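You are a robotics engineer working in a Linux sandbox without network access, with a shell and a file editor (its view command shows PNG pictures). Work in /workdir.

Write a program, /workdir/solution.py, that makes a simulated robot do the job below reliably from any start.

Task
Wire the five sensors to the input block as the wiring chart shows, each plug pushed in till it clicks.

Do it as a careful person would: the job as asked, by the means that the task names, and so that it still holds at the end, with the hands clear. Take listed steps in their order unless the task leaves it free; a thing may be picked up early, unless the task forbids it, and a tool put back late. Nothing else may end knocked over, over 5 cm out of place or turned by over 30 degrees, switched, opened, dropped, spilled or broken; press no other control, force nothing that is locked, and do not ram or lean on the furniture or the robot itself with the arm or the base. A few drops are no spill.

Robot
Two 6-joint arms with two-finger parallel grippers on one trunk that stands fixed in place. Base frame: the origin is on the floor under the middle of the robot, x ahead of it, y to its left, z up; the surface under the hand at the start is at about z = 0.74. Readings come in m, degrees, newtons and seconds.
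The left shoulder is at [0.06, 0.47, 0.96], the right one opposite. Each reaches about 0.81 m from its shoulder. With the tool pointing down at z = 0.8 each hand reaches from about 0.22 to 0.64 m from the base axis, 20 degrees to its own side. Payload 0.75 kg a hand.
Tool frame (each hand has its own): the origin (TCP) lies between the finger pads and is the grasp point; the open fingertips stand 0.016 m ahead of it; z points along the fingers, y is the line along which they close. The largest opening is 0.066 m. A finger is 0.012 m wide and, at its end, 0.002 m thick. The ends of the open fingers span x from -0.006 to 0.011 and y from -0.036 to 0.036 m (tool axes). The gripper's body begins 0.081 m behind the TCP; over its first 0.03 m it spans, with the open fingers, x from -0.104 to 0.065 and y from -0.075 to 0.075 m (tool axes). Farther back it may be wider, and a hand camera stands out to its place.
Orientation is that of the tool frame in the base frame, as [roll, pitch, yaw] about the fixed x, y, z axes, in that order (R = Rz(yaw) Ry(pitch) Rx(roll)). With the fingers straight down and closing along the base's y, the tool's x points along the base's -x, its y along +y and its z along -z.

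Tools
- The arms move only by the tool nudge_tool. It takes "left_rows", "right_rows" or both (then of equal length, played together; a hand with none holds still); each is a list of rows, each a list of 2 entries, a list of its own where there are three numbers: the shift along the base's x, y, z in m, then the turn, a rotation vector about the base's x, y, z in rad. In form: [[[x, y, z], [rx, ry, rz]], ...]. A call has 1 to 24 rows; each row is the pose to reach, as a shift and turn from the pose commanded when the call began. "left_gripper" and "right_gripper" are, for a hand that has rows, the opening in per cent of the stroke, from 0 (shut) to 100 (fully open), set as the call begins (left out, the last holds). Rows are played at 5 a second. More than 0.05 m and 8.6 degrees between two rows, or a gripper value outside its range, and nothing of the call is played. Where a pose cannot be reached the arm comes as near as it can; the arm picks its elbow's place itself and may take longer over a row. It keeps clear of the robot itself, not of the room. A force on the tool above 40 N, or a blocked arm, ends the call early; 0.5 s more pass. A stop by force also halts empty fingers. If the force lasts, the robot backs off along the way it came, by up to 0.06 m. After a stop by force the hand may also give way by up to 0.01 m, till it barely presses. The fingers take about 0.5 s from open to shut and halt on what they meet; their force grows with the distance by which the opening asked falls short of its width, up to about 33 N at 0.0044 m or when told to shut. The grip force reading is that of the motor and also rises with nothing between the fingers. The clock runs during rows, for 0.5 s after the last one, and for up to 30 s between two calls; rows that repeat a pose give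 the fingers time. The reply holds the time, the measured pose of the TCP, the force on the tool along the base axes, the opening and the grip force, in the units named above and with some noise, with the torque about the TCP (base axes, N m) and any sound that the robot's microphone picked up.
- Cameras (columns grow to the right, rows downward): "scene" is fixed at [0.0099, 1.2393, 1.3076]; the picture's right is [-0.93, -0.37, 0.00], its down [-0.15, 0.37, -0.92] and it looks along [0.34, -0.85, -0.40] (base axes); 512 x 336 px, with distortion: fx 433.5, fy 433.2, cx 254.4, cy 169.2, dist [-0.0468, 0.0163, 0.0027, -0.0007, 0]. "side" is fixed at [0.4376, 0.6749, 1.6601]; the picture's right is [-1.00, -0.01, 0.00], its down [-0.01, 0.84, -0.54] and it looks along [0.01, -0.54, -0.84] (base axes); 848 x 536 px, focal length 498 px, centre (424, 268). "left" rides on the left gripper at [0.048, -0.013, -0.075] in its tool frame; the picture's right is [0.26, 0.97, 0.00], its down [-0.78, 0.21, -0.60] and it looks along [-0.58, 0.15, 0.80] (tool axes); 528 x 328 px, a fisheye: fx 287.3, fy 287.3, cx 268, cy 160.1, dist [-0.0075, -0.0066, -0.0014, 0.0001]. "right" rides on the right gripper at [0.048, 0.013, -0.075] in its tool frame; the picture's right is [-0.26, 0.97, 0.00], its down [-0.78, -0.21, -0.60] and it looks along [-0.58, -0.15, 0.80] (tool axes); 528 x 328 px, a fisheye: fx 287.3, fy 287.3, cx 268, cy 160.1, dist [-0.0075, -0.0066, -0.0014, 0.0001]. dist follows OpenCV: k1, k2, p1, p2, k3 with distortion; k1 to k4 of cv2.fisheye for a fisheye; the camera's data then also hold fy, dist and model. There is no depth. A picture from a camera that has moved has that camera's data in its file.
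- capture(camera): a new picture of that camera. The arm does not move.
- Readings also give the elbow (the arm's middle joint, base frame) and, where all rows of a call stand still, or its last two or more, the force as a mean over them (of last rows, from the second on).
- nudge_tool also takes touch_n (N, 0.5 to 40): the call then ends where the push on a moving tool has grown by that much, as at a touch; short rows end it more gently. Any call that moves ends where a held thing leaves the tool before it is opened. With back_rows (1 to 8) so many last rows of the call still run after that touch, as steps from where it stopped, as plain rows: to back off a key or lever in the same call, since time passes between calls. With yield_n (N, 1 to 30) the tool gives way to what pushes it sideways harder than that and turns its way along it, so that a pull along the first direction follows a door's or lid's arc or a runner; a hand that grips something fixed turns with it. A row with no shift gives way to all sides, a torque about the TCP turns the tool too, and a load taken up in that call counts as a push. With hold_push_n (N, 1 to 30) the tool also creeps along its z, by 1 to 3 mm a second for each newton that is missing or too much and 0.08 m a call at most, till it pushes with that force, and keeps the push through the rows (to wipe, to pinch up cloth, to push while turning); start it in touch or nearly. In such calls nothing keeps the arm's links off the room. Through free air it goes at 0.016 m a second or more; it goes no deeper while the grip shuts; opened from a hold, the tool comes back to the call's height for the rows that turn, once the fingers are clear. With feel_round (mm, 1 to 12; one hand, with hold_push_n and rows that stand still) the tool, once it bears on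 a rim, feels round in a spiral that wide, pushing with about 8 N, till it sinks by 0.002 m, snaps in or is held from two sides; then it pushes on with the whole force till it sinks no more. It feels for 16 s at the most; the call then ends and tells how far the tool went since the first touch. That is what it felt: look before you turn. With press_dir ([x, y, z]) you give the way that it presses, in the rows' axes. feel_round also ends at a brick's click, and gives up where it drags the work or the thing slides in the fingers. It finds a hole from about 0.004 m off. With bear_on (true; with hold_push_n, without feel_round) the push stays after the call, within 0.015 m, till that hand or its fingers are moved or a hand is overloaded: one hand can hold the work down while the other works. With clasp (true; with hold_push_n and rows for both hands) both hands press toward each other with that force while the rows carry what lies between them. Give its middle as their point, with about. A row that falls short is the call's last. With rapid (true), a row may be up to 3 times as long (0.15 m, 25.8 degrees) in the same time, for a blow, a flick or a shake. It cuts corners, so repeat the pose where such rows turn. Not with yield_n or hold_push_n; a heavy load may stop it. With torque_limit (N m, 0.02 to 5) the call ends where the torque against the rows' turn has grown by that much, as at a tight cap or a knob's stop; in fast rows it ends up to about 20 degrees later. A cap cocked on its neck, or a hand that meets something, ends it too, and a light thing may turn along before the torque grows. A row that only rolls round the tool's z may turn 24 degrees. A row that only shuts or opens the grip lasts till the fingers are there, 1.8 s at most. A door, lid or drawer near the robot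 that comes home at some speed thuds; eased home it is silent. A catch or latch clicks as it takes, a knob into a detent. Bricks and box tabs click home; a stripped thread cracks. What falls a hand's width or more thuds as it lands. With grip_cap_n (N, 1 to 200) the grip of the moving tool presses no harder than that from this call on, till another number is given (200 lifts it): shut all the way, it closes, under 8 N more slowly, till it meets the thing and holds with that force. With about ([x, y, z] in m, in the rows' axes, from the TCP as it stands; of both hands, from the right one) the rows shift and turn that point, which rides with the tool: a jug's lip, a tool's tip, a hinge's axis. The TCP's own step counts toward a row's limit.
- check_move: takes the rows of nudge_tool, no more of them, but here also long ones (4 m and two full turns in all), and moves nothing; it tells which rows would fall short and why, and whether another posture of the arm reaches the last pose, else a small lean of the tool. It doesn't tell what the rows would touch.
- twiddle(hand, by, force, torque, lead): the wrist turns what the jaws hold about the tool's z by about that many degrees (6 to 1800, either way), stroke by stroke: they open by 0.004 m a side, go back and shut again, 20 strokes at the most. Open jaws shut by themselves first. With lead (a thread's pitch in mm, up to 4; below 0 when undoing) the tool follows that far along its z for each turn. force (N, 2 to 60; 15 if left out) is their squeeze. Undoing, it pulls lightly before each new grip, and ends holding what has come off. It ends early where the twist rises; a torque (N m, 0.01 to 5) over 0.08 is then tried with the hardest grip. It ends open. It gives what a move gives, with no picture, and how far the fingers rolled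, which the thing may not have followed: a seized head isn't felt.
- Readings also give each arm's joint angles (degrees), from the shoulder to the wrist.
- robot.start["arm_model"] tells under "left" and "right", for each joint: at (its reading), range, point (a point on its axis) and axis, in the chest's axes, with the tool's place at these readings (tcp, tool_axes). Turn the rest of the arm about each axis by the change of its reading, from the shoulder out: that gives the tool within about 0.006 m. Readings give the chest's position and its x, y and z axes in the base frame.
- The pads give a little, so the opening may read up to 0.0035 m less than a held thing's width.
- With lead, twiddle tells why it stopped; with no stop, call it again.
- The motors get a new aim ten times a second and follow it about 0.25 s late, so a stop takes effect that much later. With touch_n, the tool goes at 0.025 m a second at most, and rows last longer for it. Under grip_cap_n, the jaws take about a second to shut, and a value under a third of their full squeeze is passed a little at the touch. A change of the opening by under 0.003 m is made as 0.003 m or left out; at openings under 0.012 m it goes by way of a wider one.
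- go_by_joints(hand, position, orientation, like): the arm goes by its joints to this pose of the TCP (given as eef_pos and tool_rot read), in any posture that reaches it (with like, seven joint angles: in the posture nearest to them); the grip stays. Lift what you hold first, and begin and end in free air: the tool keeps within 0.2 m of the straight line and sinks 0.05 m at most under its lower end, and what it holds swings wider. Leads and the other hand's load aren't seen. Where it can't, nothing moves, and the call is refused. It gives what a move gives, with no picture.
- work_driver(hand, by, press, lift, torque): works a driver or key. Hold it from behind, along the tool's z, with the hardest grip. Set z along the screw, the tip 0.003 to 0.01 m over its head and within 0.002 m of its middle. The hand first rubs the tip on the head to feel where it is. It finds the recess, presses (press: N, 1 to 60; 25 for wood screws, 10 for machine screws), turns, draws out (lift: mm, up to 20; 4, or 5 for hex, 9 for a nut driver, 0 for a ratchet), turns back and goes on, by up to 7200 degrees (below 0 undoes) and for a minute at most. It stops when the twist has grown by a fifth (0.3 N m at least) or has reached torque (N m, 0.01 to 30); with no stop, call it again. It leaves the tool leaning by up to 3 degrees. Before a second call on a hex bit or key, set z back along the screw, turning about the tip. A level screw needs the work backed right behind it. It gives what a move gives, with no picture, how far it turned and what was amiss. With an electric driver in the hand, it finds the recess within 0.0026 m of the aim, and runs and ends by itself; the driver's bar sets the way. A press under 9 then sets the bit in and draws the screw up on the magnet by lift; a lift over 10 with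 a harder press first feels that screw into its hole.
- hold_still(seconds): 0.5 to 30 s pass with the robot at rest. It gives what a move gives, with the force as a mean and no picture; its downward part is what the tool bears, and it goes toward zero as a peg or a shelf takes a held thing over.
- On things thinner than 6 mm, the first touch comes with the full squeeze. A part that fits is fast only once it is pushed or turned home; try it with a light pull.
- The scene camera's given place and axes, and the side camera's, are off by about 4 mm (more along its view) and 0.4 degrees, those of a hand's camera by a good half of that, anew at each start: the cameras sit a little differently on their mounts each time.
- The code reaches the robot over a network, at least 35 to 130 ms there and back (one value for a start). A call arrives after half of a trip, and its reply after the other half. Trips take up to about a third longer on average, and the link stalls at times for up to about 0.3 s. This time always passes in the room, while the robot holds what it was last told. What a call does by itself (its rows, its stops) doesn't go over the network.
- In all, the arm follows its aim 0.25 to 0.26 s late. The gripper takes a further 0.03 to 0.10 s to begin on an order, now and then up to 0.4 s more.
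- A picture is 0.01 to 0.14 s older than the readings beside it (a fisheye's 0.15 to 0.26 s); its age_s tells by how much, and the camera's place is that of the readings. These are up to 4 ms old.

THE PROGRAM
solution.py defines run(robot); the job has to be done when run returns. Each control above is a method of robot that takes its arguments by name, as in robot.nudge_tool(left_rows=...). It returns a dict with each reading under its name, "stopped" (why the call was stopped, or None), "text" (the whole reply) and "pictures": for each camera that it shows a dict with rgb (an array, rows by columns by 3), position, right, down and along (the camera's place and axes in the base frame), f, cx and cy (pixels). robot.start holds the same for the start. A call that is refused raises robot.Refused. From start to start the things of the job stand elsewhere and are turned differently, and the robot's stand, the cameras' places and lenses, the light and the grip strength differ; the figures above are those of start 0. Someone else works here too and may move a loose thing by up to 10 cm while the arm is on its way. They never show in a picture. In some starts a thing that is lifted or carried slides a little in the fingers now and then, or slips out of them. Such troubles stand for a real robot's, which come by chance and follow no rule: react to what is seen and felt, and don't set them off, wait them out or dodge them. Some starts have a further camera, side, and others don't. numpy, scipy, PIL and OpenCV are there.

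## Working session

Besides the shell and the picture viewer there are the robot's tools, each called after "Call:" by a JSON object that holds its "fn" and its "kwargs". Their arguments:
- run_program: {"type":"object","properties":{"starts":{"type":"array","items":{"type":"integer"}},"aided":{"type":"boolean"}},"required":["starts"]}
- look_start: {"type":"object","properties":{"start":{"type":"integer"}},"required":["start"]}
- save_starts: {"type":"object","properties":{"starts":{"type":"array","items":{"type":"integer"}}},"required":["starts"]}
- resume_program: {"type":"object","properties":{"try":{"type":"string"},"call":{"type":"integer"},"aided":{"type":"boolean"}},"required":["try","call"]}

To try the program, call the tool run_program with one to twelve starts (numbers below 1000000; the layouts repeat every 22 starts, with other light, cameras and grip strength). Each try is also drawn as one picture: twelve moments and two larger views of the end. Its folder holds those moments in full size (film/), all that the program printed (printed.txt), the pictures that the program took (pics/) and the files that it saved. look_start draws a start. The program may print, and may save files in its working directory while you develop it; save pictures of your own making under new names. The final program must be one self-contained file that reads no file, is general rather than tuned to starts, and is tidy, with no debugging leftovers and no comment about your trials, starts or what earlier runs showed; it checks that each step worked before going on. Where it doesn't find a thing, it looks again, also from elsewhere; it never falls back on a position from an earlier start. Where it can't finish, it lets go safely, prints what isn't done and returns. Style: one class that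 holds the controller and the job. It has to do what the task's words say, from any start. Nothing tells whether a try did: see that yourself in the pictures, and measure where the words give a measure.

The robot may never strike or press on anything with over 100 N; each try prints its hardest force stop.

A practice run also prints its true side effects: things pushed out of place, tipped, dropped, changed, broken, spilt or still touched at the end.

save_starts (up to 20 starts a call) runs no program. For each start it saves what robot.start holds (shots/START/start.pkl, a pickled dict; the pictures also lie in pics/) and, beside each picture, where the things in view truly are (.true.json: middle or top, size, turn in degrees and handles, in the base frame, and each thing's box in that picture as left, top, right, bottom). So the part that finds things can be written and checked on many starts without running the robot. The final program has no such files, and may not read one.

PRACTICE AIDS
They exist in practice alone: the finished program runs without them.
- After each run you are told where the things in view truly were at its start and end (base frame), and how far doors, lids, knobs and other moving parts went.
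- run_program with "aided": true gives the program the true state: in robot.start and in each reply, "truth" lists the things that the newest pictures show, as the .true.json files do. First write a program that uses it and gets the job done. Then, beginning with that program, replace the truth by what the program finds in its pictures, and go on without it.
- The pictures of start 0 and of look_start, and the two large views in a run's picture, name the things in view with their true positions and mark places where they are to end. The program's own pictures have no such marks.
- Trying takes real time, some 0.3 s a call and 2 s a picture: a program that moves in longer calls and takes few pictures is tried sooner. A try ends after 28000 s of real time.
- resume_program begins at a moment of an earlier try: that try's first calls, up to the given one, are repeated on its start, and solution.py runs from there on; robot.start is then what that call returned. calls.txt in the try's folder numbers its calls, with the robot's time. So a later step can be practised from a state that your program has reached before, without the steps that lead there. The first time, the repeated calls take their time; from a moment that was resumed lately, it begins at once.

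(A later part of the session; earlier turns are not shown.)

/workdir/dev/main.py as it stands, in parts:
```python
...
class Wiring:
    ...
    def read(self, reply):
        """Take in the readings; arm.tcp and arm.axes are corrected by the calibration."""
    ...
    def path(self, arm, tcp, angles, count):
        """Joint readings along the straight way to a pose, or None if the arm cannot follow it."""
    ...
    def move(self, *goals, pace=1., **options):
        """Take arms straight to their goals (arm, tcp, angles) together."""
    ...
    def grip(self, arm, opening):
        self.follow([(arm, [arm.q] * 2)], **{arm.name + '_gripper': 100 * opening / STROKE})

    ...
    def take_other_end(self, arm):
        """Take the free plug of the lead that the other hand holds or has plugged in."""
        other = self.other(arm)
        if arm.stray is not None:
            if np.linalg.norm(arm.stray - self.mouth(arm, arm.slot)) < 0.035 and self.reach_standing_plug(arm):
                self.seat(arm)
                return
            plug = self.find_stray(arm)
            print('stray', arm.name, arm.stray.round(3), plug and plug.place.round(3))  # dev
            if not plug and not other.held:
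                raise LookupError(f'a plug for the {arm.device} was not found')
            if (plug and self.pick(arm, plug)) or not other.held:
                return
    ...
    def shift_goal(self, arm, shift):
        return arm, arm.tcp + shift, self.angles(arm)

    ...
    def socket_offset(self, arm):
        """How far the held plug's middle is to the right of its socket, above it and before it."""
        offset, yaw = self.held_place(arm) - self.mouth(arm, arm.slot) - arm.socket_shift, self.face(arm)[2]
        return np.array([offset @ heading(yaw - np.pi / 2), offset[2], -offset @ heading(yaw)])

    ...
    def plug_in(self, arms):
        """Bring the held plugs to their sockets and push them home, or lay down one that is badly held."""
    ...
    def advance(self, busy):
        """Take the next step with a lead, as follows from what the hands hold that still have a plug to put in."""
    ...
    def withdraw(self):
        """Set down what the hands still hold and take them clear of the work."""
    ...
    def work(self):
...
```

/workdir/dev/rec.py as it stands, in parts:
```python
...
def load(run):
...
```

Call:
{"fn": "resume_program", "kwargs": {"try": "064_start725", "call": 541}}

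```text
start 725: the program ran to its end; ended at 934 s after 25 calls; force stops 7, the hardest at 40 N; side effects: none; picture: runs/065_start725/film.png
truly, at the start (base frame, m): sensor lead middle [0.419, 0.118, 0.743]; sensor plug middle [0.401, 0.453, 0.747], turned 3.0 degrees; sensor plug middle [0.436, -0.216, 0.747], turned -176.0 degrees; sensor lead middle [0.536, 0.233, 0.743]; sensor plug middle [0.488, 0.561, 0.746], turned -179.0 degrees; sensor plug middle [0.601, -0.094, 0.746], turned 8.0 degrees; sensor lead middle [0.486, 0.155, 0.743]; sensor plug middle [0.48, 0.49, 0.747], turned 0.0 degrees; sensor plug middle [0.49, -0.179, 0.747], turned -179.0 degrees; sensor lead middle [0.526, 0.193, 0.744]; sensor plug middle [0.521, 0.527, 0.746], turned -176.0 degrees; sensor plug middle [0.522, -0.141, 0.746], turned -1.0 degrees; sensor lead middle [0.562, 0.098, 0.744]; sensor plug middle [0.582, 0.432, 0.746], turned 180.0 degrees; sensor plug middle [0.543, -0.236, 0.746], turned -3.0 degrees
truly, at the end (base frame, m): sensor lead middle [0.49, 0.249, 0.758]; sensor plug middle [0.599, 0.499, 0.79], turned -71.0 degrees; sensor plug middle [0.6, 0.009, 0.79], turned -94.0 degrees; sensor lead middle [0.498, 0.147, 0.762]; sensor plug middle [0.599, 0.394, 0.79], turned 90.0 degrees; sensor plug middle [0.599, 0.05, 0.789], turned -93.0 degrees; sensor lead middle [0.49, 0.095, 0.759]; sensor plug middle [0.6, 0.343, 0.79], turned 86.0 degrees; sensor plug middle [0.6, -0.16, 0.79], turned 88.0 degrees; sensor lead middle [0.497, 0.183, 0.759]; sensor plug middle [0.599, 0.447, 0.789], turned 88.0 degrees; sensor plug middle [0.6, -0.075, 0.79], turned -92.0 degrees; sensor lead middle [0.48, 0.071, 0.76]; sensor plug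 middle [0.599, 0.292, 0.79], turned -89.0 degrees; sensor plug middle [0.599, -0.034, 0.79], turned -90.0 degrees
[546] stands right [-1.1 -1.7] [0.2  0.16]
[549] push right 5 0.025   [ 0.2  0.8 25.8] [0.2 0.1 0. ] [-12.  -8.   1.]
[550] push right 5 0.0225   [-0.5  1.3 23.2] [ 0.1 -0.2 -0.1] [-12.  -8.   1.]
[551] push right 5 0.02   [ 0.3  0.6 19.8] [-0.1 -0.1  0. ] [-13.  -8.   1.]
[552] push right 5 shut   [ 0.2  0.5 19.7] [-0.1 -0.1  0.1] [0. 1. 4.] 0.0123
[553] push right 5 0   [ 0.2  0.6 19.6] [-0.2 -0.1  0.1] [-16.  -8.   2.] [0. 0. 0.] [ 2.  0. -1.]
[554] push right 5 5   [ 0.1  0.6 19.5] [-0.2 -0.3  0. ] [-13.  -4.   5.] [5. 0. 0.] [-0. -4. -4.]
[555] push right 5 10   [-0.   0.6 19.5] [-0.2 -0.4 -0.1] [-27. -10.   2.] [10.  0.  0.] [14.  2. -1.]
[556] push right 5 14   [-0.   0.6 19.5] [-0.2 -0.4 -0.2] [-28.  -8.   2.] [14.  0.  0.] [14.  0. -1.]
[557] push right 5 17   [-0.2  0.8 19.3] [-0.1 -0.5 -0.3] [-34.  -9.   0.] [17.  0.  0.] [20.  1.  1.]
[558] push right 5 20   [-0.4  0.3 18.5] [-0.1 -0.3 -0.3] [-35.  -8.   2.] [20.  0.  0.] [22.  0. -1.]
[559] push right 5 23   [-0.5 -0.1 18.2] [-0.1 -0.2 -0.3] [-15.   4.   5.] [23.  0.  0.] [  2. -12.  -4.]
[560] push right 5 26  snap [ 0.1  3.3 12.8] [-0.1  0.7  0. ] [-24.  -3.  -2.] [26.  1.  0.] [11. -5.  2.]
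[561] push right 5 18  the force on the tool passed   [ 0.4  2.9 12.9] [-0.1  0.2 -0.2] [6. 3. 4.] [18.  0.  0.] [-19. -11.  -3.]
[562] retry right [0.2 0.8] [ 0.3  0.6 19.8] click 0.013 26
[564] FILLED [[np.int64(2), np.int64(0), np.int64(4), np.int64(1), np.int64(3)], [np.int64(0), np.int64(1), np.int64(2), np.int64(3), np.int64(5)]]
```

```bash
cd /workdir && cat > dev/t48.py <<'EOF'
import sys,pickle,importlib,cv2; sys.path.insert(0,'dev')
old=importlib.import_module(sys.argv[1]); old.print=lambda *a:None
d=pickle.load(open('runs/'+sys.argv[2]+'/rec.pkl','rb')); last=int(sys.argv[4])
class Done(BaseException): pass
class H:
    start=d['start']; Refused=KeyError; i=0
    def __getattr__(s,name):
        def call(**kw):
            s.i+=1
            if s.i>last: raise Done()
            n,k,r=d['log'][s.i-1]; assert n==name
            r=dict(r); r['pictures']={c:dict(p,rgb=cv2.imdecode(p['rgb'],1)) for c,p in r['pictures'].items()}
            return r
        return call
h=H(); w=old.Wiring(h); orig=getattr(w,sys.argv[3])
def hook(*a,**k):
    print(h.i,[(x.name,int(x.slot),x.held and round(x.held.tilt*57.3)) for x in w.arms]); return orig(*a,**k)
setattr(w,sys.argv[3],hook)
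try: w.work()
except Done: pass
EOF
python3 dev/t48.py main_v17 064_start747 plug_in 230
cat > dev/exp.py <<'EOF'
case=[('left',0.0205,False),('right',0.0205,False),('right',0.030,False),('left',0.030,False),('left',1,True)][int(open('/workdir/dev/count').read())-1]
state={'done':False,'clicks':w.clicks}
aim=w.aim
def aim2(arm,*x,state=state,case=case,aim=aim,w=w,np=np,print=print):
    r=aim(arm,*x)
    if not state['done'] and arm.name==case[0] and w.socket_offset(arm)[2]<case[1] and (not case[2] or w.clicks>state['clicks']):
        state['done']=True; print('INJECT',case,w.socket_offset(arm).round(4))
        aim(arm,arm.q,2)
        held,arm.held=arm.held,None
        w.grip(arm,0.03); w.move(w.shift_goal(arm,-0.02*arm.axes[:,2]),pace=0.5)
        arm.held=held; w.grip(arm,0)
    return r
w.aim=aim2
for _ in range(10):
    busy=[a for a in w.arms if a.slot not in a.filled]
    if not busy: break
    try:
        if _==0: w.plug_in(busy)
        else: w.advance(busy)
    except (RuntimeError,LookupError) as e: print('ERR', e)
print('FILLED',[a.filled for a in w.arms])
w.withdraw()
EOF
```

```text
73 [('left', 2, 10), ('right', 0, 0)]
99 [('left', 2, 10), ('right', 0, 36)]
169 [('left', 0, 10), ('right', 1, 24)]
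```

```bash
cd /workdir && echo '{"old":"main_v17","run":"064_start747","calls":[99,99,99,99,99],"method":"plug_in","mute":["   move","push"]}' > dev/resume.json; echo 0 > dev/count; cp dev/resume.py solution.py
```

```text
(no output)
```

Call:
{"fn": "resume_program", "kwargs": {"try": "064_start747", "call": 99}}

```text
start 747: the program ran to its end; ended at 254 s after 61 calls; force stops 1, the hardest at 40 N; side effects: none; picture: runs/066_start747/film.png
truly, at the start (base frame, m): sensor lead middle [0.419, 0.118, 0.743]; sensor plug middle [0.401, 0.452, 0.747], turned 3.0 degrees; sensor plug middle [0.436, -0.216, 0.747], turned -176.0 degrees; sensor lead middle [0.536, 0.233, 0.743]; sensor plug middle [0.488, 0.561, 0.746], turned -179.0 degrees; sensor plug middle [0.601, -0.095, 0.746], turned 8.0 degrees; sensor lead middle [0.486, 0.155, 0.743]; sensor plug middle [0.48, 0.49, 0.747], turned 0.0 degrees; sensor plug middle [0.49, -0.18, 0.747], turned -179.0 degrees; sensor lead middle [0.526, 0.193, 0.744]; sensor plug middle [0.521, 0.527, 0.746], turned -176.0 degrees; sensor plug middle [0.521, -0.141, 0.746], turned -1.0 degrees; sensor lead middle [0.562, 0.098, 0.744]; sensor plug middle [0.582, 0.432, 0.746], turned 180.0 degrees; sensor plug middle [0.543, -0.236, 0.746], turned -3.0 degrees
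truly, at the end (base frame, m): sensor lead middle [0.419, 0.118, 0.743]; sensor plug middle [0.404, 0.453, 0.746], turned -177.0 degrees; sensor plug middle [0.438, -0.216, 0.746], turned 3.0 degrees; sensor lead middle [0.507, 0.19, 0.76]; sensor plug middle [0.6, 0.395, 0.789], turned 86.0 degrees; sensor plug middle [0.599, 0.049, 0.79], turned -91.0 degrees; sensor lead middle [0.46, 0.155, 0.743]; sensor plug middle [0.478, 0.488, 0.746], turned -2.0 degrees; sensor plug middle [0.483, -0.173, 0.746], turned -157.0 degrees; sensor lead middle [0.474, 0.189, 0.746]; sensor plug middle [0.516, 0.517, 0.746], turned -3.0 degrees; sensor plug middle [0.498, -0.133, 0.746], turned -154.0 degrees; sensor lead middle [0.491, 0.096, 0.747]; sensor plug middle [0.581, 0.403, 0.746], turned 159.0 degrees; sensor plug middle [0.548, -0.214, 0.746], turned 20.0 degrees
[105] firm left [-0. -0.] 0.0119 [ 0.3 -0.2] 
[106] ring left [-0.2  0.6 -0.2] 10 0
[107] firm right [-0.   0.5] 0.0119 [-2.5 -3. ] 
[108] ring right [-0. -0. -0.] 36 39
[115] INJECT ('left', 0.0205, False) [ 0.0001 -0.0008  0.02  ]
[119] ERR a plug slipped out of the left hand
[124] stands left [-0.6 -0.9] [0.22 0.17]
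[137] retry left [0. 0.] [-0.6 -0.6 20.9] click 0.0157 17
[144] firm right [0.  0.5] 0.0119 [-2.5 -3. ] 
[145] ring right [-0.1 -0.6 -0.6] 36 39
[155] try right [0.8 0.8] [-0.1  1.2 28.1] click 0.0139 17
[157] FILLED [[np.int64(2)], [np.int64(0)]]
```

Call:
{"fn": "resume_program", "kwargs": {"try": "064_start747", "call": 99}}

```text
start 747: the program ran to its end; ended at 378 s after 143 calls; force stops 0; side effects: none; picture: runs/067_start747/film.png
truly, at the start (base frame, m): sensor lead middle [0.419, 0.118, 0.743]; sensor plug middle [0.401, 0.452, 0.747], turned 3.0 degrees; sensor plug middle [0.436, -0.216, 0.747], turned -176.0 degrees; sensor lead middle [0.536, 0.233, 0.743]; sensor plug middle [0.488, 0.561, 0.746], turned -179.0 degrees; sensor plug middle [0.601, -0.095, 0.746], turned 8.0 degrees; sensor lead middle [0.486, 0.155, 0.743]; sensor plug middle [0.48, 0.49, 0.747], turned 0.0 degrees; sensor plug middle [0.49, -0.18, 0.747], turned -179.0 degrees; sensor lead middle [0.526, 0.193, 0.744]; sensor plug middle [0.521, 0.527, 0.746], turned -176.0 degrees; sensor plug middle [0.521, -0.141, 0.746], turned -1.0 degrees; sensor lead middle [0.562, 0.098, 0.744]; sensor plug middle [0.582, 0.432, 0.746], turned 180.0 degrees; sensor plug middle [0.543, -0.236, 0.746], turned -3.0 degrees
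truly, at the end (base frame, m): sensor lead middle [0.419, 0.118, 0.743]; sensor plug middle [0.404, 0.453, 0.746], turned -177.0 degrees; sensor plug middle [0.438, -0.216, 0.746], turned 3.0 degrees; sensor lead middle [0.507, 0.194, 0.758]; sensor plug middle [0.599, 0.395, 0.789], turned 83.0 degrees; sensor plug middle [0.594, 0.048, 0.789], turned -97.0 degrees; sensor lead middle [0.46, 0.155, 0.743]; sensor plug middle [0.478, 0.488, 0.746], turned -2.0 degrees; sensor plug middle [0.483, -0.173, 0.746], turned -157.0 degrees; sensor lead middle [0.473, 0.19, 0.746]; sensor plug middle [0.516, 0.517, 0.746], turned -3.0 degrees; sensor plug middle [0.498, -0.133, 0.746], turned -154.0 degrees; sensor lead middle [0.491, 0.096, 0.747]; sensor plug middle [0.581, 0.403, 0.746], turned 159.0 degrees; sensor plug middle [0.548, -0.214, 0.746], turned 20.0 degrees
0.019 ]
[131] ERR a plug slipped out of the right hand
[144] survey right [(0.546, -0.207, -68, np.float64(0.95)), (0.481, -0.167, -66, np.float64(0.95)), (0.436, -0.211, -87, np.float64(0.94)), (0.496, -0.127, -64, np.float64(0.85))]
[144] stray right [0.575 0.046 0.795] None
[144] ERR a plug for the block was not found
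[156] survey right [(0.546, -0.208, -68, np.float64(0.94)), (0.436, -0.211, -87, np.float64(0.94)), (0.481, -0.167, -66, np.float64(0.94)), (0.496, -0.126, -65, np.float64(0.85))]
[156] stray right [0.575 0.046 0.795] None
[156] ERR a plug for the block was not found
[168] survey right [(0.481, -0.166, -67, np.float64(0.95)), (0.546, -0.207, -68, np.float64(0.94)), (0.437, -0.211, -87, np.float64(0.94)), (0.496, -0.127, -64, np.float64(0.86))]
[168] stray right [0.575 0.046 0.795] None
[168] ERR a plug for the block was not found
[180] survey right [(0.481, -0.166, -67, np.float64(0.94)), (0.436, -0.211, -87, np.float64(0.94)), (0.546, -0.208, -68, np.float64(0.94)), (0.495, -0.126, -65, np.float64(0.85))]
[180] stray right [0.575 0.046 0.795] None
[180] ERR a plug for the block was not found
[192] survey right [(0.481, -0.167, -66, np.float64(0.94)), (0.546, -0.208, -68, np.float64(0.94)), (0.436, -0.211, -87, np.float64(0.94)), (0.496, -0.127, -64, np.float64(0.85))]
[192] stray right [0.575 0.046 0.795] None
[192] ERR a plug for the block was not found
[204] survey right [(0.481, -0.166, -66, np.float64(0.95)), (0.546, -0.207, -68, np.float64(0.94)), (0.436, -0.211, -87, np.float64(0.94)), (0.496, -0.126, -65, np.float64(0.86))]
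[204] stray right [0.575 0.046 0.795] None
[204] ERR a plug for the block was not found
[216] survey right [(0.481, -0.167, -66, np.float64(0.94)), (0.546, -0.208, -69, np.float64(0.94)), (0.436, -0.211, -87, np.float64(0.94)), (0.496, -0.126, -65, np.float64(0.86))]
[216] stray right [0.575 0.046 0.795] None
[216] ERR a plug for the block was not found
[228] survey right [(0.436, -0.211, -87, np.float64(0.95)), (0.546, -0.207, -68, np.float64(0.94)), (0.481, -0.167, -66, np.float64(0.94)), (0.495, -0.125, -65, np.float64(0.85))]
[228] stray right [0.575 0.046 0.795] None
[228] ERR a plug for the block was not found
[240] survey right [(0.482, -0.167, -66, np.float64(0.95)), (0.546, -0.208, -69, np.float64(0.94)), (0.436, -0.211, -87, np.float64(0.94)), (0.496, -0.128, -64, np.float64(0.85))]
[240] stray right [0.575 0.046 0.795] None
[240] ERR a plug for the block was not found
[240] FILLED [[np.int64(2)], []]
```

Call:
{"fn": "resume_program", "kwargs": {"try": "064_start747", "call": 99}}

```text
start 747: the program ran to its end; ended at 382 s after 141 calls; force stops 0; side effects: none; picture: runs/068_start747/film.png
truly, at the start (base frame, m): sensor lead middle [0.419, 0.118, 0.743]; sensor plug middle [0.401, 0.452, 0.747], turned 3.0 degrees; sensor plug middle [0.436, -0.216, 0.747], turned -176.0 degrees; sensor lead middle [0.536, 0.233, 0.743]; sensor plug middle [0.488, 0.561, 0.746], turned -179.0 degrees; sensor plug middle [0.601, -0.095, 0.746], turned 8.0 degrees; sensor lead middle [0.486, 0.155, 0.743]; sensor plug middle [0.48, 0.49, 0.747], turned 0.0 degrees; sensor plug middle [0.49, -0.18, 0.747], turned -179.0 degrees; sensor lead middle [0.526, 0.193, 0.744]; sensor plug middle [0.521, 0.527, 0.746], turned -176.0 degrees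; sensor plug middle [0.521, -0.141, 0.746], turned -1.0 degrees; sensor lead middle [0.562, 0.098, 0.744]; sensor plug middle [0.582, 0.432, 0.746], turned 180.0 degrees; sensor plug middle [0.543, -0.236, 0.746], turned -3.0 degrees
truly, at the end (base frame, m): sensor lead middle [0.419, 0.118, 0.743]; sensor plug middle [0.404, 0.453, 0.746], turned -177.0 degrees; sensor plug middle [0.438, -0.216, 0.746], turned 3.0 degrees; sensor lead middle [0.495, 0.177, 0.75]; sensor plug middle [0.599, 0.395, 0.789], turned 83.0 degrees; sensor plug middle [0.601, 0.048, 0.747], turned -32.0 degrees; sensor lead middle [0.46, 0.155, 0.743]; sensor plug middle [0.478, 0.488, 0.746], turned -2.0 degrees; sensor plug middle [0.483, -0.173, 0.746], turned -157.0 degrees; sensor lead middle [0.473, 0.189, 0.745]; sensor plug middle [0.516, 0.517, 0.746], turned -3.0 degrees; sensor plug middle [0.498, -0.133, 0.746], turned -154.0 degrees; sensor lead middle [0.49, 0.096, 0.746]; sensor plug middle [0.581, 0.403, 0.746], turned 157.0 degrees; sensor plug middle [0.548, -0.214, 0.746], turned 20.0 degrees
2 0.0288]
[129] ERR a plug slipped out of the right hand
[142] survey right [(0.546, -0.207, -68, np.float64(0.94)), (0.436, -0.211, -87, np.float64(0.94)), (0.481, -0.167, -66, np.float64(0.94)), (0.496, -0.126, -65, np.float64(0.84))]
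[142] stray right [0.565 0.045 0.794] None
[142] ERR a plug for the block was not found
[154] survey right [(0.481, -0.166, -67, np.float64(0.95)), (0.437, -0.211, -87, np.float64(0.95)), (0.546, -0.208, -68, np.float64(0.94)), (0.496, -0.126, -65, np.float64(0.85))]
[154] stray right [0.565 0.045 0.794] None
[154] ERR a plug for the block was not found
[166] survey right [(0.481, -0.167, -66, np.float64(0.95)), (0.546, -0.207, -68, np.float64(0.94)), (0.436, -0.211, -87, np.float64(0.94)), (0.496, -0.126, -65, np.float64(0.86))]
[166] stray right [0.565 0.045 0.794] None
[166] ERR a plug for the block was not found
[178] survey right [(0.546, -0.208, -69, np.float64(0.95)), (0.481, -0.167, -66, np.float64(0.94)), (0.436, -0.211, -87, np.float64(0.94)), (0.495, -0.126, -65, np.float64(0.85))]
[178] stray right [0.565 0.045 0.794] None
[178] ERR a plug for the block was not found
[190] survey right [(0.481, -0.167, -66, np.float64(0.94)), (0.546, -0.207, -68, np.float64(0.94)), (0.436, -0.211, -87, np.float64(0.94)), (0.496, -0.126, -65, np.float64(0.86))]
[190] stray right [0.565 0.045 0.794] None
[190] ERR a plug for the block was not found
[202] survey right [(0.482, -0.166, -66, np.float64(0.94)), (0.546, -0.207, -68, np.float64(0.94)), (0.437, -0.21, -87, np.float64(0.94)), (0.496, -0.125, -65, np.float64(0.85))]
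[202] stray right [0.565 0.045 0.794] None
[202] ERR a plug for the block was not found
[214] survey right [(0.481, -0.166, -66, np.float64(0.95)), (0.436, -0.21, -87, np.float64(0.94)), (0.546, -0.207, -68, np.float64(0.94)), (0.496, -0.127, -65, np.float64(0.85))]
[214] stray right [0.565 0.045 0.794] None
[214] ERR a plug for the block was not found
[226] survey right [(0.481, -0.166, -66, np.float64(0.95)), (0.436, -0.211, -87, np.float64(0.95)), (0.546, -0.208, -68, np.float64(0.94)), (0.497, -0.127, -65, np.float64(0.86))]
[226] stray right [0.565 0.045 0.794] None
[226] ERR a plug for the block was not found
[238] survey right [(0.481, -0.166, -66, np.float64(0.95)), (0.436, -0.211, -87, np.float64(0.95)), (0.546, -0.207, -68, np.float64(0.94)), (0.496, -0.126, -65, np.float64(0.85))]
[238] stray right [0.565 0.045 0.794] None
[238] ERR a plug for the block was not found
[238] FILLED [[np.int64(2)], []]
```

Call:
{"fn": "resume_program", "kwargs": {"try": "064_start747", "call": 99}}

```text
start 747: the program ran to its end; ended at 285 s after 73 calls; force stops 0; side effects: none; picture: runs/069_start747/film.png
truly, at the start (base frame, m): sensor lead middle [0.419, 0.118, 0.743]; sensor plug middle [0.401, 0.452, 0.747], turned 3.0 degrees; sensor plug middle [0.436, -0.216, 0.747], turned -176.0 degrees; sensor lead middle [0.536, 0.233, 0.743]; sensor plug middle [0.488, 0.561, 0.746], turned -179.0 degrees; sensor plug middle [0.601, -0.095, 0.746], turned 8.0 degrees; sensor lead middle [0.486, 0.155, 0.743]; sensor plug middle [0.48, 0.49, 0.747], turned 0.0 degrees; sensor plug middle [0.49, -0.18, 0.747], turned -179.0 degrees; sensor lead middle [0.526, 0.193, 0.744]; sensor plug middle [0.521, 0.527, 0.746], turned -176.0 degrees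; sensor plug middle [0.521, -0.141, 0.746], turned -1.0 degrees; sensor lead middle [0.562, 0.098, 0.744]; sensor plug middle [0.582, 0.432, 0.746], turned 180.0 degrees; sensor plug middle [0.543, -0.236, 0.746], turned -3.0 degrees
truly, at the end (base frame, m): sensor lead middle [0.419, 0.118, 0.743]; sensor plug middle [0.404, 0.453, 0.746], turned -177.0 degrees; sensor plug middle [0.438, -0.216, 0.746], turned 3.0 degrees; sensor lead middle [0.51, 0.282, 0.758]; sensor plug middle [0.6, 0.395, 0.789], turned -92.0 degrees; sensor plug middle [0.6, 0.049, 0.79], turned -92.0 degrees; sensor lead middle [0.46, 0.155, 0.743]; sensor plug middle [0.477, 0.488, 0.746], turned -3.0 degrees; sensor plug middle [0.483, -0.173, 0.746], turned -157.0 degrees; sensor lead middle [0.46, 0.198, 0.745]; sensor plug middle [0.515, 0.522, 0.746], turned -26.0 degrees; sensor plug middle [0.496, -0.13, 0.746], turned -160.0 degrees; sensor lead middle [0.503, 0.107, 0.744]; sensor plug middle [0.585, 0.421, 0.746], turned 153.0 degrees; sensor plug middle [0.547, -0.214, 0.746], turned 21.0 degrees
[105] firm left [0. 0.] 0.0119 [ 0.3 -0.2] 
[106] ring left [-0.2  0.6 -0.2] 10 0
[107] firm right [0.  0.5] 0.0119 [-2.5 -3. ] 
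[108] ring right [-0.1 -0.6 -0.7] 36 39
[110] INJECT ('left', 0.03, False) [ 0.0008 -0.0001  0.0296]
[114] ERR a plug slipped out of the left hand
[119] survey left [(0.481, 0.483, 89, np.float64(0.93)), (0.519, 0.514, 87, np.float64(0.93)), (0.407, 0.449, 92, np.float64(0.93)), (0.583, 0.397, 68, np.float64(0.92)), (0.541, 0.468, 47, np.float64(0.9))]
[119] stray left [0.582 0.391 0.805] [0.541 0.468 0.747]
[121]   close left 0.9 [(array([0.5399, 0.4679]), 47, np.float64(0.89))]
[121] pick left nearer 0 (array([0.5399, 0.4679, 0.747 ]), 47, np.float64(0.89)) (0.0, np.float64(0.0), (array([47., 10.,  0.]), np.float64(0.02375), np.float64(0.0)))
[127]   lowest 0.0001 gap 0.0119 [-7. -0.  5.]
[128]   place [-0.7  1.4 10.6] ends [1.5 0.8]
[130]   before 0.3936 0.06 2 [ 9. -0. -5.] [ -8. -11.   3.]
[131] stretch 0.4519 0.0017 [10. -0. -4.] [ 9. 12. -6.] 
[131]   before 0.4519 0.06 1 [10. -0. -4.] [ 9. 12. -6.]
[132] stretch 0.5099 0.002 [-6. -1.  3.] [ 8. 10. -5.] 
[132]   before 0.5099 0.06 1 [-6. -1.  3.] [ 8. 10. -5.]
[133] stretch 0.5694 0.0005 [-7. -2.  1.] [ 6.  8. -5.] 
[133]   before 0.5694 0.06 1 [-7. -2.  1.] [ 6.  8. -5.]
[134] stretch 0.6201 0.0093 [-7. -5.  2.] [ 5.  8. -4.] 
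[134]   before 0.6201 0.06 1 [-7. -5.  2.] [ 5.  8. -4.]
[135] stretch 0.6329 0.0472 [ -8. -13.   3.] [ 3. 13. -5.] 
[141] firm left [-0. -0.] 0.0119 [ 0.5 -0. ] 
[142] ring left [-0.3  0.6 -0.3] 10 0
[143] firm right [-0.   0.5] 0.0119 [-2.5 -3. ] 
[144] ring right [ 0.  -0.6 -0.2] 36 39
[154] try left [0. 0.] [-0.4 -0.2 27.7] click 0.0155 17
[167] try right [0.8 0.8] [ 1.7  1.7 27.2] click 0.0142 20
[169] FILLED [[np.int64(2)], [np.int64(0)]]
```

Call:
{"fn": "resume_program", "kwargs": {"try": "064_start747", "call": 99}}

```text
start 747: the program ran to its end; ended at 235 s after 46 calls; force stops 1, the hardest at 40 N; side effects: none; picture: runs/070_start747/film.png
truly, at the start (base frame, m): sensor lead middle [0.419, 0.118, 0.743]; sensor plug middle [0.401, 0.452, 0.747], turned 3.0 degrees; sensor plug middle [0.436, -0.216, 0.747], turned -176.0 degrees; sensor lead middle [0.536, 0.233, 0.743]; sensor plug middle [0.488, 0.561, 0.746], turned -179.0 degrees; sensor plug middle [0.601, -0.095, 0.746], turned 8.0 degrees; sensor lead middle [0.486, 0.155, 0.743]; sensor plug middle [0.48, 0.49, 0.747], turned 0.0 degrees; sensor plug middle [0.49, -0.18, 0.747], turned -179.0 degrees; sensor lead middle [0.526, 0.193, 0.744]; sensor plug middle [0.521, 0.527, 0.746], turned -176.0 degrees; sensor plug middle [0.521, -0.141, 0.746], turned -1.0 degrees; sensor lead middle [0.562, 0.098, 0.744]; sensor plug middle [0.582, 0.432, 0.746], turned 180.0 degrees; sensor plug middle [0.543, -0.236, 0.746], turned -3.0 degrees
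truly, at the end (base frame, m): sensor lead middle [0.419, 0.118, 0.743]; sensor plug middle [0.404, 0.453, 0.746], turned -177.0 degrees; sensor plug middle [0.438, -0.216, 0.746], turned 3.0 degrees; sensor lead middle [0.506, 0.193, 0.759]; sensor plug middle [0.599, 0.395, 0.789], turned 83.0 degrees; sensor plug middle [0.599, 0.049, 0.79], turned -92.0 degrees; sensor lead middle [0.46, 0.155, 0.743]; sensor plug middle [0.478, 0.488, 0.746], turned -2.0 degrees; sensor plug middle [0.483, -0.173, 0.746], turned -157.0 degrees; sensor lead middle [0.473, 0.19, 0.746]; sensor plug middle [0.516, 0.517, 0.746], turned -3.0 degrees; sensor plug middle [0.498, -0.133, 0.746], turned -154.0 degrees; sensor lead middle [0.491, 0.096, 0.747]; sensor plug middle [0.581, 0.403, 0.746], turned 159.0 degrees; sensor plug middle [0.548, -0.214, 0.746], turned 20.0 degrees
[105] firm left [ 0. -0.] 0.0119 [ 0.3 -0.2] 
[106] ring left [-0.3  0.8 -0.2] 10 0
[107] firm right [0.  0.5] 0.0119 [-2.5 -3. ] 
[108] ring right [-0.1 -0.8 -0.8] 36 39
[117] INJECT ('left', 1, True) [ 0.0002 -0.0009  0.0159]
[123] ERR a plug slipped out of the left hand
[128] firm right [-0.   0.5] 0.0119 [-2.5 -3. ] 
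[129] ring right [-0. -0. -0.] 36 39
[140] try right [0.8 0.8] [ 0.1  1.  29. ] click 0.0139 20
[142] FILLED [[np.int64(2)], [np.int64(0)]]
```

```bash
cd /workdir && sed -i 's/self.mouth(arm, arm.slot)) < 0.035 and self.reach/self.mouth(arm, arm.slot)) < 0.05 and self.reach/' dev/main.py && ls runs/068_start747/pics | grep png | head -14 && python3 - <<'EOF'
import cv2,glob,numpy as np
fs=sorted(glob.glob('runs/068_start747/pics/*right.png'))
fs=[f for f in fs if int(f.split('/')[-1].split('_')[0])>0]
print(fs[:10])
im=[cv2.imread(f) for f in fs[2:8]]
cv2.imwrite('v/a.png',np.vstack([np.hstack(im[:3]),np.hstack(im[3:6])]))
EOF
```

```text
130_left.png
131_left.png
132_right.png
133_right.png
160_right.png
162_right.png
164_right.png
166_right.png
169_right.png
171_right.png
173_right.png
175_right.png
177_right.png
180_right.png
['runs/068_start747/pics/132_right.png', 'runs/068_start747/pics/133_right.png', 'runs/068_start747/pics/160_right.png', 'runs/068_start747/pics/162_right.png', 'runs/068_start747/pics/164_right.png', 'runs/068_start747/pics/166_right.png', 'runs/068_start747/pics/169_right.png', 'runs/068_start747/pics/171_right.png', 'runs/068_start747/pics/173_right.png', 'runs/068_start747/pics/175_right.png']
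```

View /workdir/v/a.png

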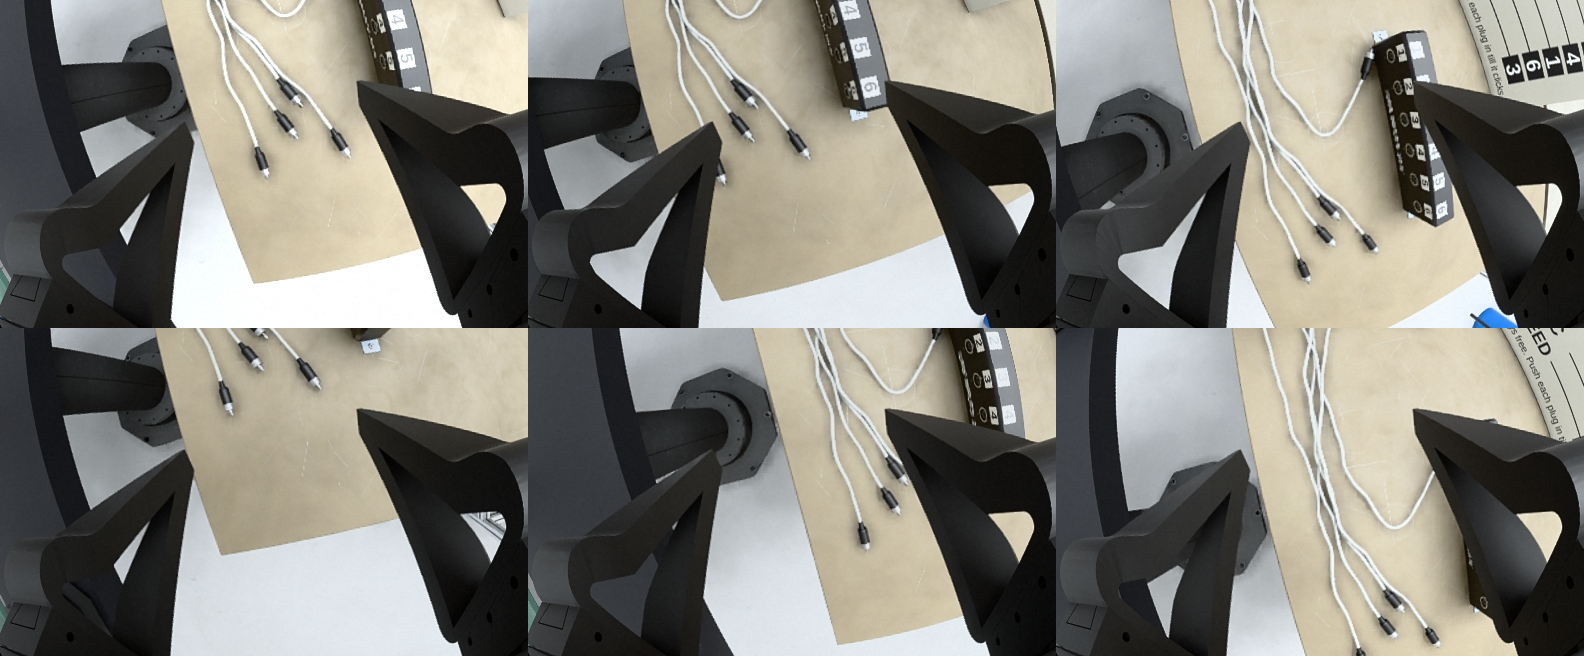

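```bash
cd /workdir && cat > dev/exp.py <<'EOF'
import json
case=json.load(open('/workdir/dev/resume.json'))['cases'][int(open('/workdir/dev/count').read())-1]
state={'done':False,'clicks':w.clicks}
aim=w.aim
def aim2(arm,*x,state=state,case=case,aim=aim,w=w,np=np,print=print):
    r=aim(arm,*x)
    if not state['done'] and arm.name==case[0] and w.socket_offset(arm)[2]<case[1]:
        state['done']=True; print('INJECT',case,arm.slot,w.socket_offset(arm).round(4))
        aim(arm,arm.q,2)
        held,arm.held=arm.held,None
        w.grip(arm,0.03); w.move(w.shift_goal(arm,-0.02*arm.axes[:,2]),pace=0.5)
        arm.held=held; w.grip(arm,0)
    return r
w.aim=aim2
for _ in range(8):
    busy=[a for a in w.arms if a.slot not in a.filled]
    if not busy: break
    try:
        if _==0: w.plug_in(busy)
        else: w.advance(busy)
    except RuntimeError as e: print('ERR', e)
    except LookupError as e: print('ERR', e); break
print('FILLED',[a.filled for a in w.arms])
w.withdraw()
EOF
echo '{"old":"main_v17","run":"064_start747","calls":[99],"cases":[["right",0.0205]],"method":"plug_in","mute":["   move","push","firm","ring"]}' > dev/resume.json; echo 0 > dev/count; cp dev/resume.py solution.py
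```

```text
(no output)
```

Call:
{"fn": "resume_program", "kwargs": {"try": "064_start747", "call": 99}}

```text
start 747: the program ran to its end; ended at 402 s after 140 calls; force stops 0; side effects: none; picture: runs/071_start747/film.png
truly, at the start (base frame, m): sensor lead middle [0.419, 0.118, 0.743]; sensor plug middle [0.401, 0.452, 0.747], turned 3.0 degrees; sensor plug middle [0.436, -0.216, 0.747], turned -176.0 degrees; sensor lead middle [0.536, 0.233, 0.743]; sensor plug middle [0.488, 0.561, 0.746], turned -179.0 degrees; sensor plug middle [0.601, -0.095, 0.746], turned 8.0 degrees; sensor lead middle [0.486, 0.155, 0.743]; sensor plug middle [0.48, 0.49, 0.747], turned 0.0 degrees; sensor plug middle [0.49, -0.18, 0.747], turned -179.0 degrees; sensor lead middle [0.526, 0.193, 0.744]; sensor plug middle [0.521, 0.527, 0.746], turned -176.0 degrees; sensor plug middle [0.521, -0.141, 0.746], turned -1.0 degrees; sensor lead middle [0.562, 0.098, 0.744]; sensor plug middle [0.582, 0.432, 0.746], turned 180.0 degrees; sensor plug middle [0.543, -0.236, 0.746], turned -3.0 degrees
truly, at the end (base frame, m): sensor lead middle [0.419, 0.118, 0.743]; sensor plug middle [0.404, 0.453, 0.746], turned -177.0 degrees; sensor plug middle [0.438, -0.216, 0.746], turned 3.0 degrees; sensor lead middle [0.492, 0.184, 0.75]; sensor plug middle [0.6, 0.395, 0.79], turned 87.0 degrees; sensor plug middle [0.596, 0.033, 0.747], turned -46.0 degrees; sensor lead middle [0.46, 0.155, 0.743]; sensor plug middle [0.478, 0.488, 0.746], turned -2.0 degrees; sensor plug middle [0.483, -0.173, 0.746], turned -157.0 degrees; sensor lead middle [0.472, 0.19, 0.745]; sensor plug middle [0.516, 0.517, 0.746], turned -3.0 degrees; sensor plug middle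 [0.498, -0.133, 0.746], turned -154.0 degrees; sensor lead middle [0.489, 0.097, 0.747]; sensor plug middle [0.58, 0.402, 0.746], turned 155.0 degrees; sensor plug middle [0.548, -0.214, 0.746], turned 20.0 degrees
6] stands right [-3.4  3.4] [0.   0.07]
[175] survey right [(0.436, -0.211, -87, np.float64(0.94)), (0.546, -0.207, -68, np.float64(0.94)), (0.482, -0.167, -66, np.float64(0.94)), (0.496, -0.128, -64, np.float64(0.85)), (0.592, 0.04, 43, np.float64(0.82))]
[175] stray right [0.576 0.047 0.797] [0.592 0.04  0.747]
[177]   close right 0.82 [(array([0.5922, 0.0403]), 42, np.float64(0.82))]
[177] pick right nearer None (array([0.5922, 0.0403, 0.747 ]), 42, np.float64(0.82)) (inf, inf, False)
[181] stands right [4.7 2.9] [0.01 0.07]
[190] survey right [(0.482, -0.167, -66, np.float64(0.95)), (0.436, -0.211, -87, np.float64(0.95)), (0.546, -0.207, -68, np.float64(0.94)), (0.592, 0.039, 44, np.float64(0.84)), (0.496, -0.127, -65, np.float64(0.84))]
[190] stray right [0.576 0.047 0.797] [0.592 0.039 0.747]
[192]   close right 0.84 [(array([0.5922, 0.0405]), 43, np.float64(0.83))]
[192] pick right nearer None (array([0.5922, 0.0405, 0.747 ]), 43, np.float64(0.83)) (inf, inf, False)
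[196] stands right [5.3 2.1] [0.01 0.05]
[205] survey right [(0.482, -0.166, -66, np.float64(0.95)), (0.547, -0.208, -69, np.float64(0.94)), (0.437, -0.21, -87, np.float64(0.94)), (0.496, -0.126, -65, np.float64(0.85)), (0.591, 0.04, 45, np.float64(0.8))]
[205] stray right [0.576 0.047 0.797] [0.591 0.04  0.747]
[207]   close right 0.8 [(array([0.5921, 0.0404]), 43, np.float64(0.82))]
[207] pick right nearer None (array([0.5921, 0.0404, 0.747 ]), 43, np.float64(0.82)) (inf, inf, False)
[211] stands right [5.2 2.7] [0.   0.07]
[220] survey right [(0.481, -0.166, -66, np.float64(0.95)), (0.546, -0.208, -68, np.float64(0.94)), (0.436, -0.211, -87, np.float64(0.94)), (0.496, -0.126, -65, np.float64(0.85)), (0.592, 0.04, 43, np.float64(0.82))]
[220] stray right [0.576 0.047 0.797] [0.592 0.04  0.747]
[222]   close right 0.82 [(array([0.5917, 0.0403]), 43, np.float64(0.83))]
[222] pick right nearer None (array([0.5917, 0.0403, 0.747 ]), 43, np.float64(0.83)) (inf, inf, False)
[226] stands right [3.1 4.2] [0.   0.07]
[235] survey right [(0.546, -0.208, -68, np.float64(0.95)), (0.481, -0.167, -66, np.float64(0.94)), (0.436, -0.211, -87, np.float64(0.94)), (0.591, 0.04, 44, np.float64(0.85)), (0.496, -0.126, -65, np.float64(0.85))]
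[235] stray right [0.576 0.047 0.797] [0.591 0.04  0.747]
[237]   close right 0.85 [(array([0.5922, 0.0405]), 42, np.float64(0.81))]
[237] pick right nearer None (array([0.5922, 0.0405, 0.747 ]), 42, np.float64(0.81)) (inf, inf, False)
[237] FILLED [[np.int64(2)], []]
```

```bash
cd /workdir && echo '{"old":"main_v15","run":"049_start406","calls":[293,386],"cases":[["right",0.030],["right",0.030]],"method":"plug_in","mute":["   move","push","firm","ring"]}' > dev/resume.json; echo 0 > dev/count
```

```text
(no output)
```

Call:
{"fn": "resume_program", "kwargs": {"try": "049_start406", "call": 293}}

```text
start 406: the program ran to its end; ended at 707 s after 132 calls; force stops 0; side effects: none; picture: runs/072_start406/film.png
truly, at the start (base frame, m): sensor lead middle [0.354, -0.117, 0.746]; sensor plug middle [0.317, 0.21, 0.746], turned 6.0 degrees; sensor plug middle [0.387, -0.439, 0.746], turned 166.0 degrees; sensor lead middle [0.354, 0.084, 0.744]; sensor plug middle [0.369, 0.418, 0.746], turned 178.0 degrees; sensor plug middle [0.347, -0.25, 0.746], turned 5.0 degrees; sensor lead middle [0.38, -0.042, 0.743]; sensor plug middle [0.392, 0.292, 0.747], turned 180.0 degrees; sensor plug middle [0.358, -0.375, 0.747], turned 178.0 degrees; sensor lead middle [0.426, 0.069, 0.743]; sensor plug middle [0.45, 0.403, 0.747], turned -4.0 degrees; sensor plug middle [0.401, -0.265, 0.747], turned 177.0 degrees; sensor lead middle [0.461, -0.104, 0.743]; sensor plug middle [0.446, 0.23, 0.747], turned -177.0 degrees; sensor plug middle [0.477, -0.438, 0.747], turned -177.0 degrees; wiring chart middle [0.775, -0.054, 0.873], turned -105.0 degrees
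truly, at the end (base frame, m): sensor lead middle [0.352, -0.125, 0.744]; sensor plug middle [0.321, 0.208, 0.746], turned -178.0 degrees; sensor plug middle [0.392, -0.457, 0.746], turned 10.0 degrees; sensor lead middle [0.327, 0.086, 0.744]; sensor plug middle [0.364, 0.418, 0.746], turned -1.0 degrees; sensor plug middle [0.324, -0.247, 0.746], turned -174.0 degrees; sensor lead middle [0.383, 0.031, 0.759]; sensor plug middle [0.5, 0.141, 0.79], turned 90.0 degrees; sensor plug middle [0.499, -0.184, 0.789], turned -99.0 degrees; sensor lead middle [0.347, 0.06, 0.758]; sensor plug middle [0.5, 0.245, 0.79], turned 89.0 degrees; sensor plug middle [0.499, -0.1, 0.789], turned 105.0 degrees; sensor lead middle [0.381, 0.103, 0.763]; sensor plug middle [0.499, 0.348, 0.789], turned 88.0 degrees; sensor plug middle [0.499, -0.141, 0.789], turned 92.0 degrees
[0.32  0.471 0.747]
[311]   close left 0.91 [(array([0.3215, 0.4685]), 76, np.float64(0.94))]
[311] pick left nearer 0 (array([0.3215, 0.4685, 0.747 ]), 76, np.float64(0.94)) (0.0, np.float64(0.0), (array([76., 10.,  0.]), np.float64(0.024), np.float64(0.0)))
[317]   lowest 0.0004 gap 0.0117 [-8.  1. 11.]
[318]   place [ 0.9  0.1 10.9] ends [0.  2.6]
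[320]   before 0.5938 0.06 3 [ 1.  1. -6.] [-4. -6.  1.]
[321] stretch 0.6526 0.0012 [ 6. -1. -4.] [ 5.  6. -4.] 
[321]   before 0.6526 0.06 3 [ 6. -1. -4.] [ 5.  6. -4.]
[322] stretch 0.6824 0.0302 [ -2. -12.   1.] [ 5. 16. -3.] 
[328] LAY DOWN left [0.326 0.348 0.765]
[328] The left hand lays its plug down to take it anew.
[339] survey left [(0.359, 0.418, 90, np.float64(0.93)), (0.324, 0.347, 146, np.float64(0.91)), (0.316, 0.209, 90, np.float64(0.82))]
[339] stray left [0.322 0.348 0.747] [0.324 0.347 0.747]
[341]   close left 0.91 [(array([0.3247, 0.3468]), 147, np.float64(0.92))]
[341] pick left nearer 0 (array([0.3247, 0.3468, 0.747 ]), 147, np.float64(0.92)) (0.0, np.float64(0.0), (array([147.,  10.,   0.]), np.float64(0.024), np.float64(0.0)))
[347]   lowest 0.0003 gap 0.0125 [ 3. -2.  8.]
[348]   place [-0.4  0.6 10.9] ends [ 0.2 -0.4]
[350]   before 0.5961 0.06 3 [-0.  1. -6.] [-3. -5.  2.]
[351] stretch 0.6526 0.0035 [ 6. -3. -4.] [ 5.  6. -4.] 
[351]   before 0.6526 0.06 3 [ 6. -3. -4.] [ 5.  6. -4.]
[352] stretch 0.6739 0.0387 [  5. -16.  -3.] [ 6. 18. -3.] 
[371] try left [ 0.  -0.2] [ 0.2 -0.1 27.5] click 0.0143 14
[376] INJECT ['right', 0.03] 2 [-0.0012  0.0004  0.0286]
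[380] ERR a plug slipped out of the right hand
[384] stands right [ 4.4 -4.2] [0.   0.15]
[390] survey right [(0.327, -0.249, -85, np.float64(0.89)), (0.394, -0.459, -81, np.float64(0.89)), (0.488, -0.207, -19, np.float64(0.86))]
[390] stray right [ 0.483 -0.19   0.807] [ 0.488 -0.207  0.747]
[392]   close right 0.86 [(array([ 0.4871, -0.2073]), -20, np.float64(0.78))]
[394]   close right 0.86 [(array([ 0.4871, -0.2073]), -20, np.float64(0.78)), (array([ 0.4878, -0.2069]), -20, np.float64(0.84))]
[394] pick right nearer 0 (array([ 0.4878, -0.2069,  0.747 ]), -20, np.float64(0.84)) (np.float64(0.12), np.float64(0.08), (array([-20.,  17.,   0.]), np.float64(0.024), np.float64(0.0)))
[400]   lowest 0.0009 gap 0.0118 [-6. -5.  4.]
[401]   place [ 0.5 -0.1 12.2] ends [ 0.6 -0.8]
[421] try right [-0.5  0. ] [-0.5 -0.5 28.5] click 0.015 23
[423] FILLED [[np.int64(2), np.int64(0), np.int64(4)], [np.int64(0), np.int64(1), np.int64(2)]]
```

Call:
{"fn": "resume_program", "kwargs": {"try": "049_start406", "call": 386}}

```text
start 406: the program ran to its end; ended at 780 s after 102 calls; force stops 0; side effects: none; picture: runs/073_start406/film.png
truly, at the start (base frame, m): sensor lead middle [0.354, -0.117, 0.746]; sensor plug middle [0.317, 0.21, 0.746], turned 6.0 degrees; sensor plug middle [0.387, -0.439, 0.746], turned 166.0 degrees; sensor lead middle [0.354, 0.084, 0.744]; sensor plug middle [0.369, 0.418, 0.746], turned 178.0 degrees; sensor plug middle [0.347, -0.25, 0.746], turned 5.0 degrees; sensor lead middle [0.38, -0.042, 0.743]; sensor plug middle [0.392, 0.292, 0.747], turned 180.0 degrees; sensor plug middle [0.358, -0.375, 0.747], turned 178.0 degrees; sensor lead middle [0.426, 0.069, 0.743]; sensor plug middle [0.45, 0.403, 0.747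], turned -4.0 degrees; sensor plug middle [0.401, -0.265, 0.747], turned 177.0 degrees; sensor lead middle [0.461, -0.104, 0.743]; sensor plug middle [0.446, 0.23, 0.747], turned -177.0 degrees; sensor plug middle [0.477, -0.438, 0.747], turned -177.0 degrees; wiring chart middle [0.775, -0.054, 0.873], turned -105.0 degrees
truly, at the end (base frame, m): sensor lead middle [0.351, -0.123, 0.744]; sensor plug middle [0.321, 0.21, 0.746], turned -179.0 degrees; sensor plug middle [0.392, -0.455, 0.746], turned 10.0 degrees; sensor lead middle [0.328, 0.086, 0.743]; sensor plug middle [0.366, 0.418, 0.747], turned -1.0 degrees; sensor plug middle [0.327, -0.246, 0.747], turned -173.0 degrees; sensor lead middle [0.383, 0.031, 0.759]; sensor plug middle [0.5, 0.141, 0.79], turned 90.0 degrees; sensor plug middle [0.499, -0.184, 0.789], turned -98.0 degrees; sensor lead middle [0.347, 0.062, 0.758]; sensor plug middle [0.5, 0.245, 0.79], turned 88.0 degrees; sensor plug middle [0.499, -0.1, 0.789], turned 105.0 degrees; sensor lead middle [0.381, 0.103, 0.762]; sensor plug middle [0.499, 0.348, 0.789], turned 88.0 degrees; sensor plug middle [0.499, -0.141, 0.789], turned 92.0 degrees
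[391] LAY DOWN left [0.326 0.348 0.765]
[391] The left hand lays its plug down to take it anew.
[402] survey left [(0.362, 0.419, 89, np.float64(0.93)), (0.324, 0.348, 146, np.float64(0.93)), (0.317, 0.209, 90, np.float64(0.83))]
[402] stray left [0.325 0.35  0.747] [0.324 0.348 0.747]
[404]   close left 0.93 [(array([0.3242, 0.3474]), 146, np.float64(0.93))]
[404] pick left nearer 0 (array([0.3242, 0.3474, 0.747 ]), 146, np.float64(0.93)) (0.0, np.float64(0.0), (array([146.,  10.,   0.]), np.float64(0.024), np.float64(0.0)))
[410]   lowest 0.0003 gap 0.0125 [ 0. -2. 13.]
[411]   place [-1.5 -0.5 11.1] ends [-0.  -0.7]
[413]   before 0.5962 0.06 3 [-1.  1. -5.] [-2. -4.  2.]
[414] stretch 0.6513 0.0049 [ 6. -4. -4.] [ 5.  5. -4.] 
[414]   before 0.6513 0.06 3 [ 6. -4. -4.] [ 5.  5. -4.]
[415] stretch 0.6734 0.0379 [  5. -15.  -4.] [ 5. 17. -3.] 
[434] try left [ 0.5 -0.2] [ 1.5 -0.2 27.9] click 0.0138 14
[439] INJECT ['right', 0.03] 2 [-0.0011  0.      0.0285]
[443] ERR a plug slipped out of the right hand
[448] stands right [ 2.6 -4. ] [0.   0.14]
[454] survey right [(0.393, -0.458, -81, np.float64(0.9)), (0.329, -0.247, -83, np.float64(0.89)), (0.488, -0.202, -17, np.float64(0.84))]
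[454] stray right [ 0.482 -0.189  0.805] [ 0.488 -0.202  0.747]
[456]   close right 0.84 [(array([ 0.4882, -0.2033]), -18, np.float64(0.78))]
[458]   close right 0.84 [(array([ 0.4882, -0.2033]), -18, np.float64(0.78)), (array([ 0.4892, -0.2029]), -18, np.float64(0.87))]
[458] pick right nearer 0 (array([ 0.4892, -0.2029,  0.747 ]), -18, np.float64(0.87)) (0.0, np.float64(0.08), (array([-18.,  17.,   0.]), np.float64(0.024), np.float64(0.0)))
[464]   lowest 0.001 gap 0.0118 [-6. -4.  5.]
[465]   place [ 0.1 -2.3 12.3] ends [ 0.3 -0.9]
[484] try right [-0.5  0. ] [ 0.5 -0.5 27.8] click 0.0153 20
[486] FILLED [[np.int64(2), np.int64(0), np.int64(4)], [np.int64(0), np.int64(1), np.int64(2)]]
```

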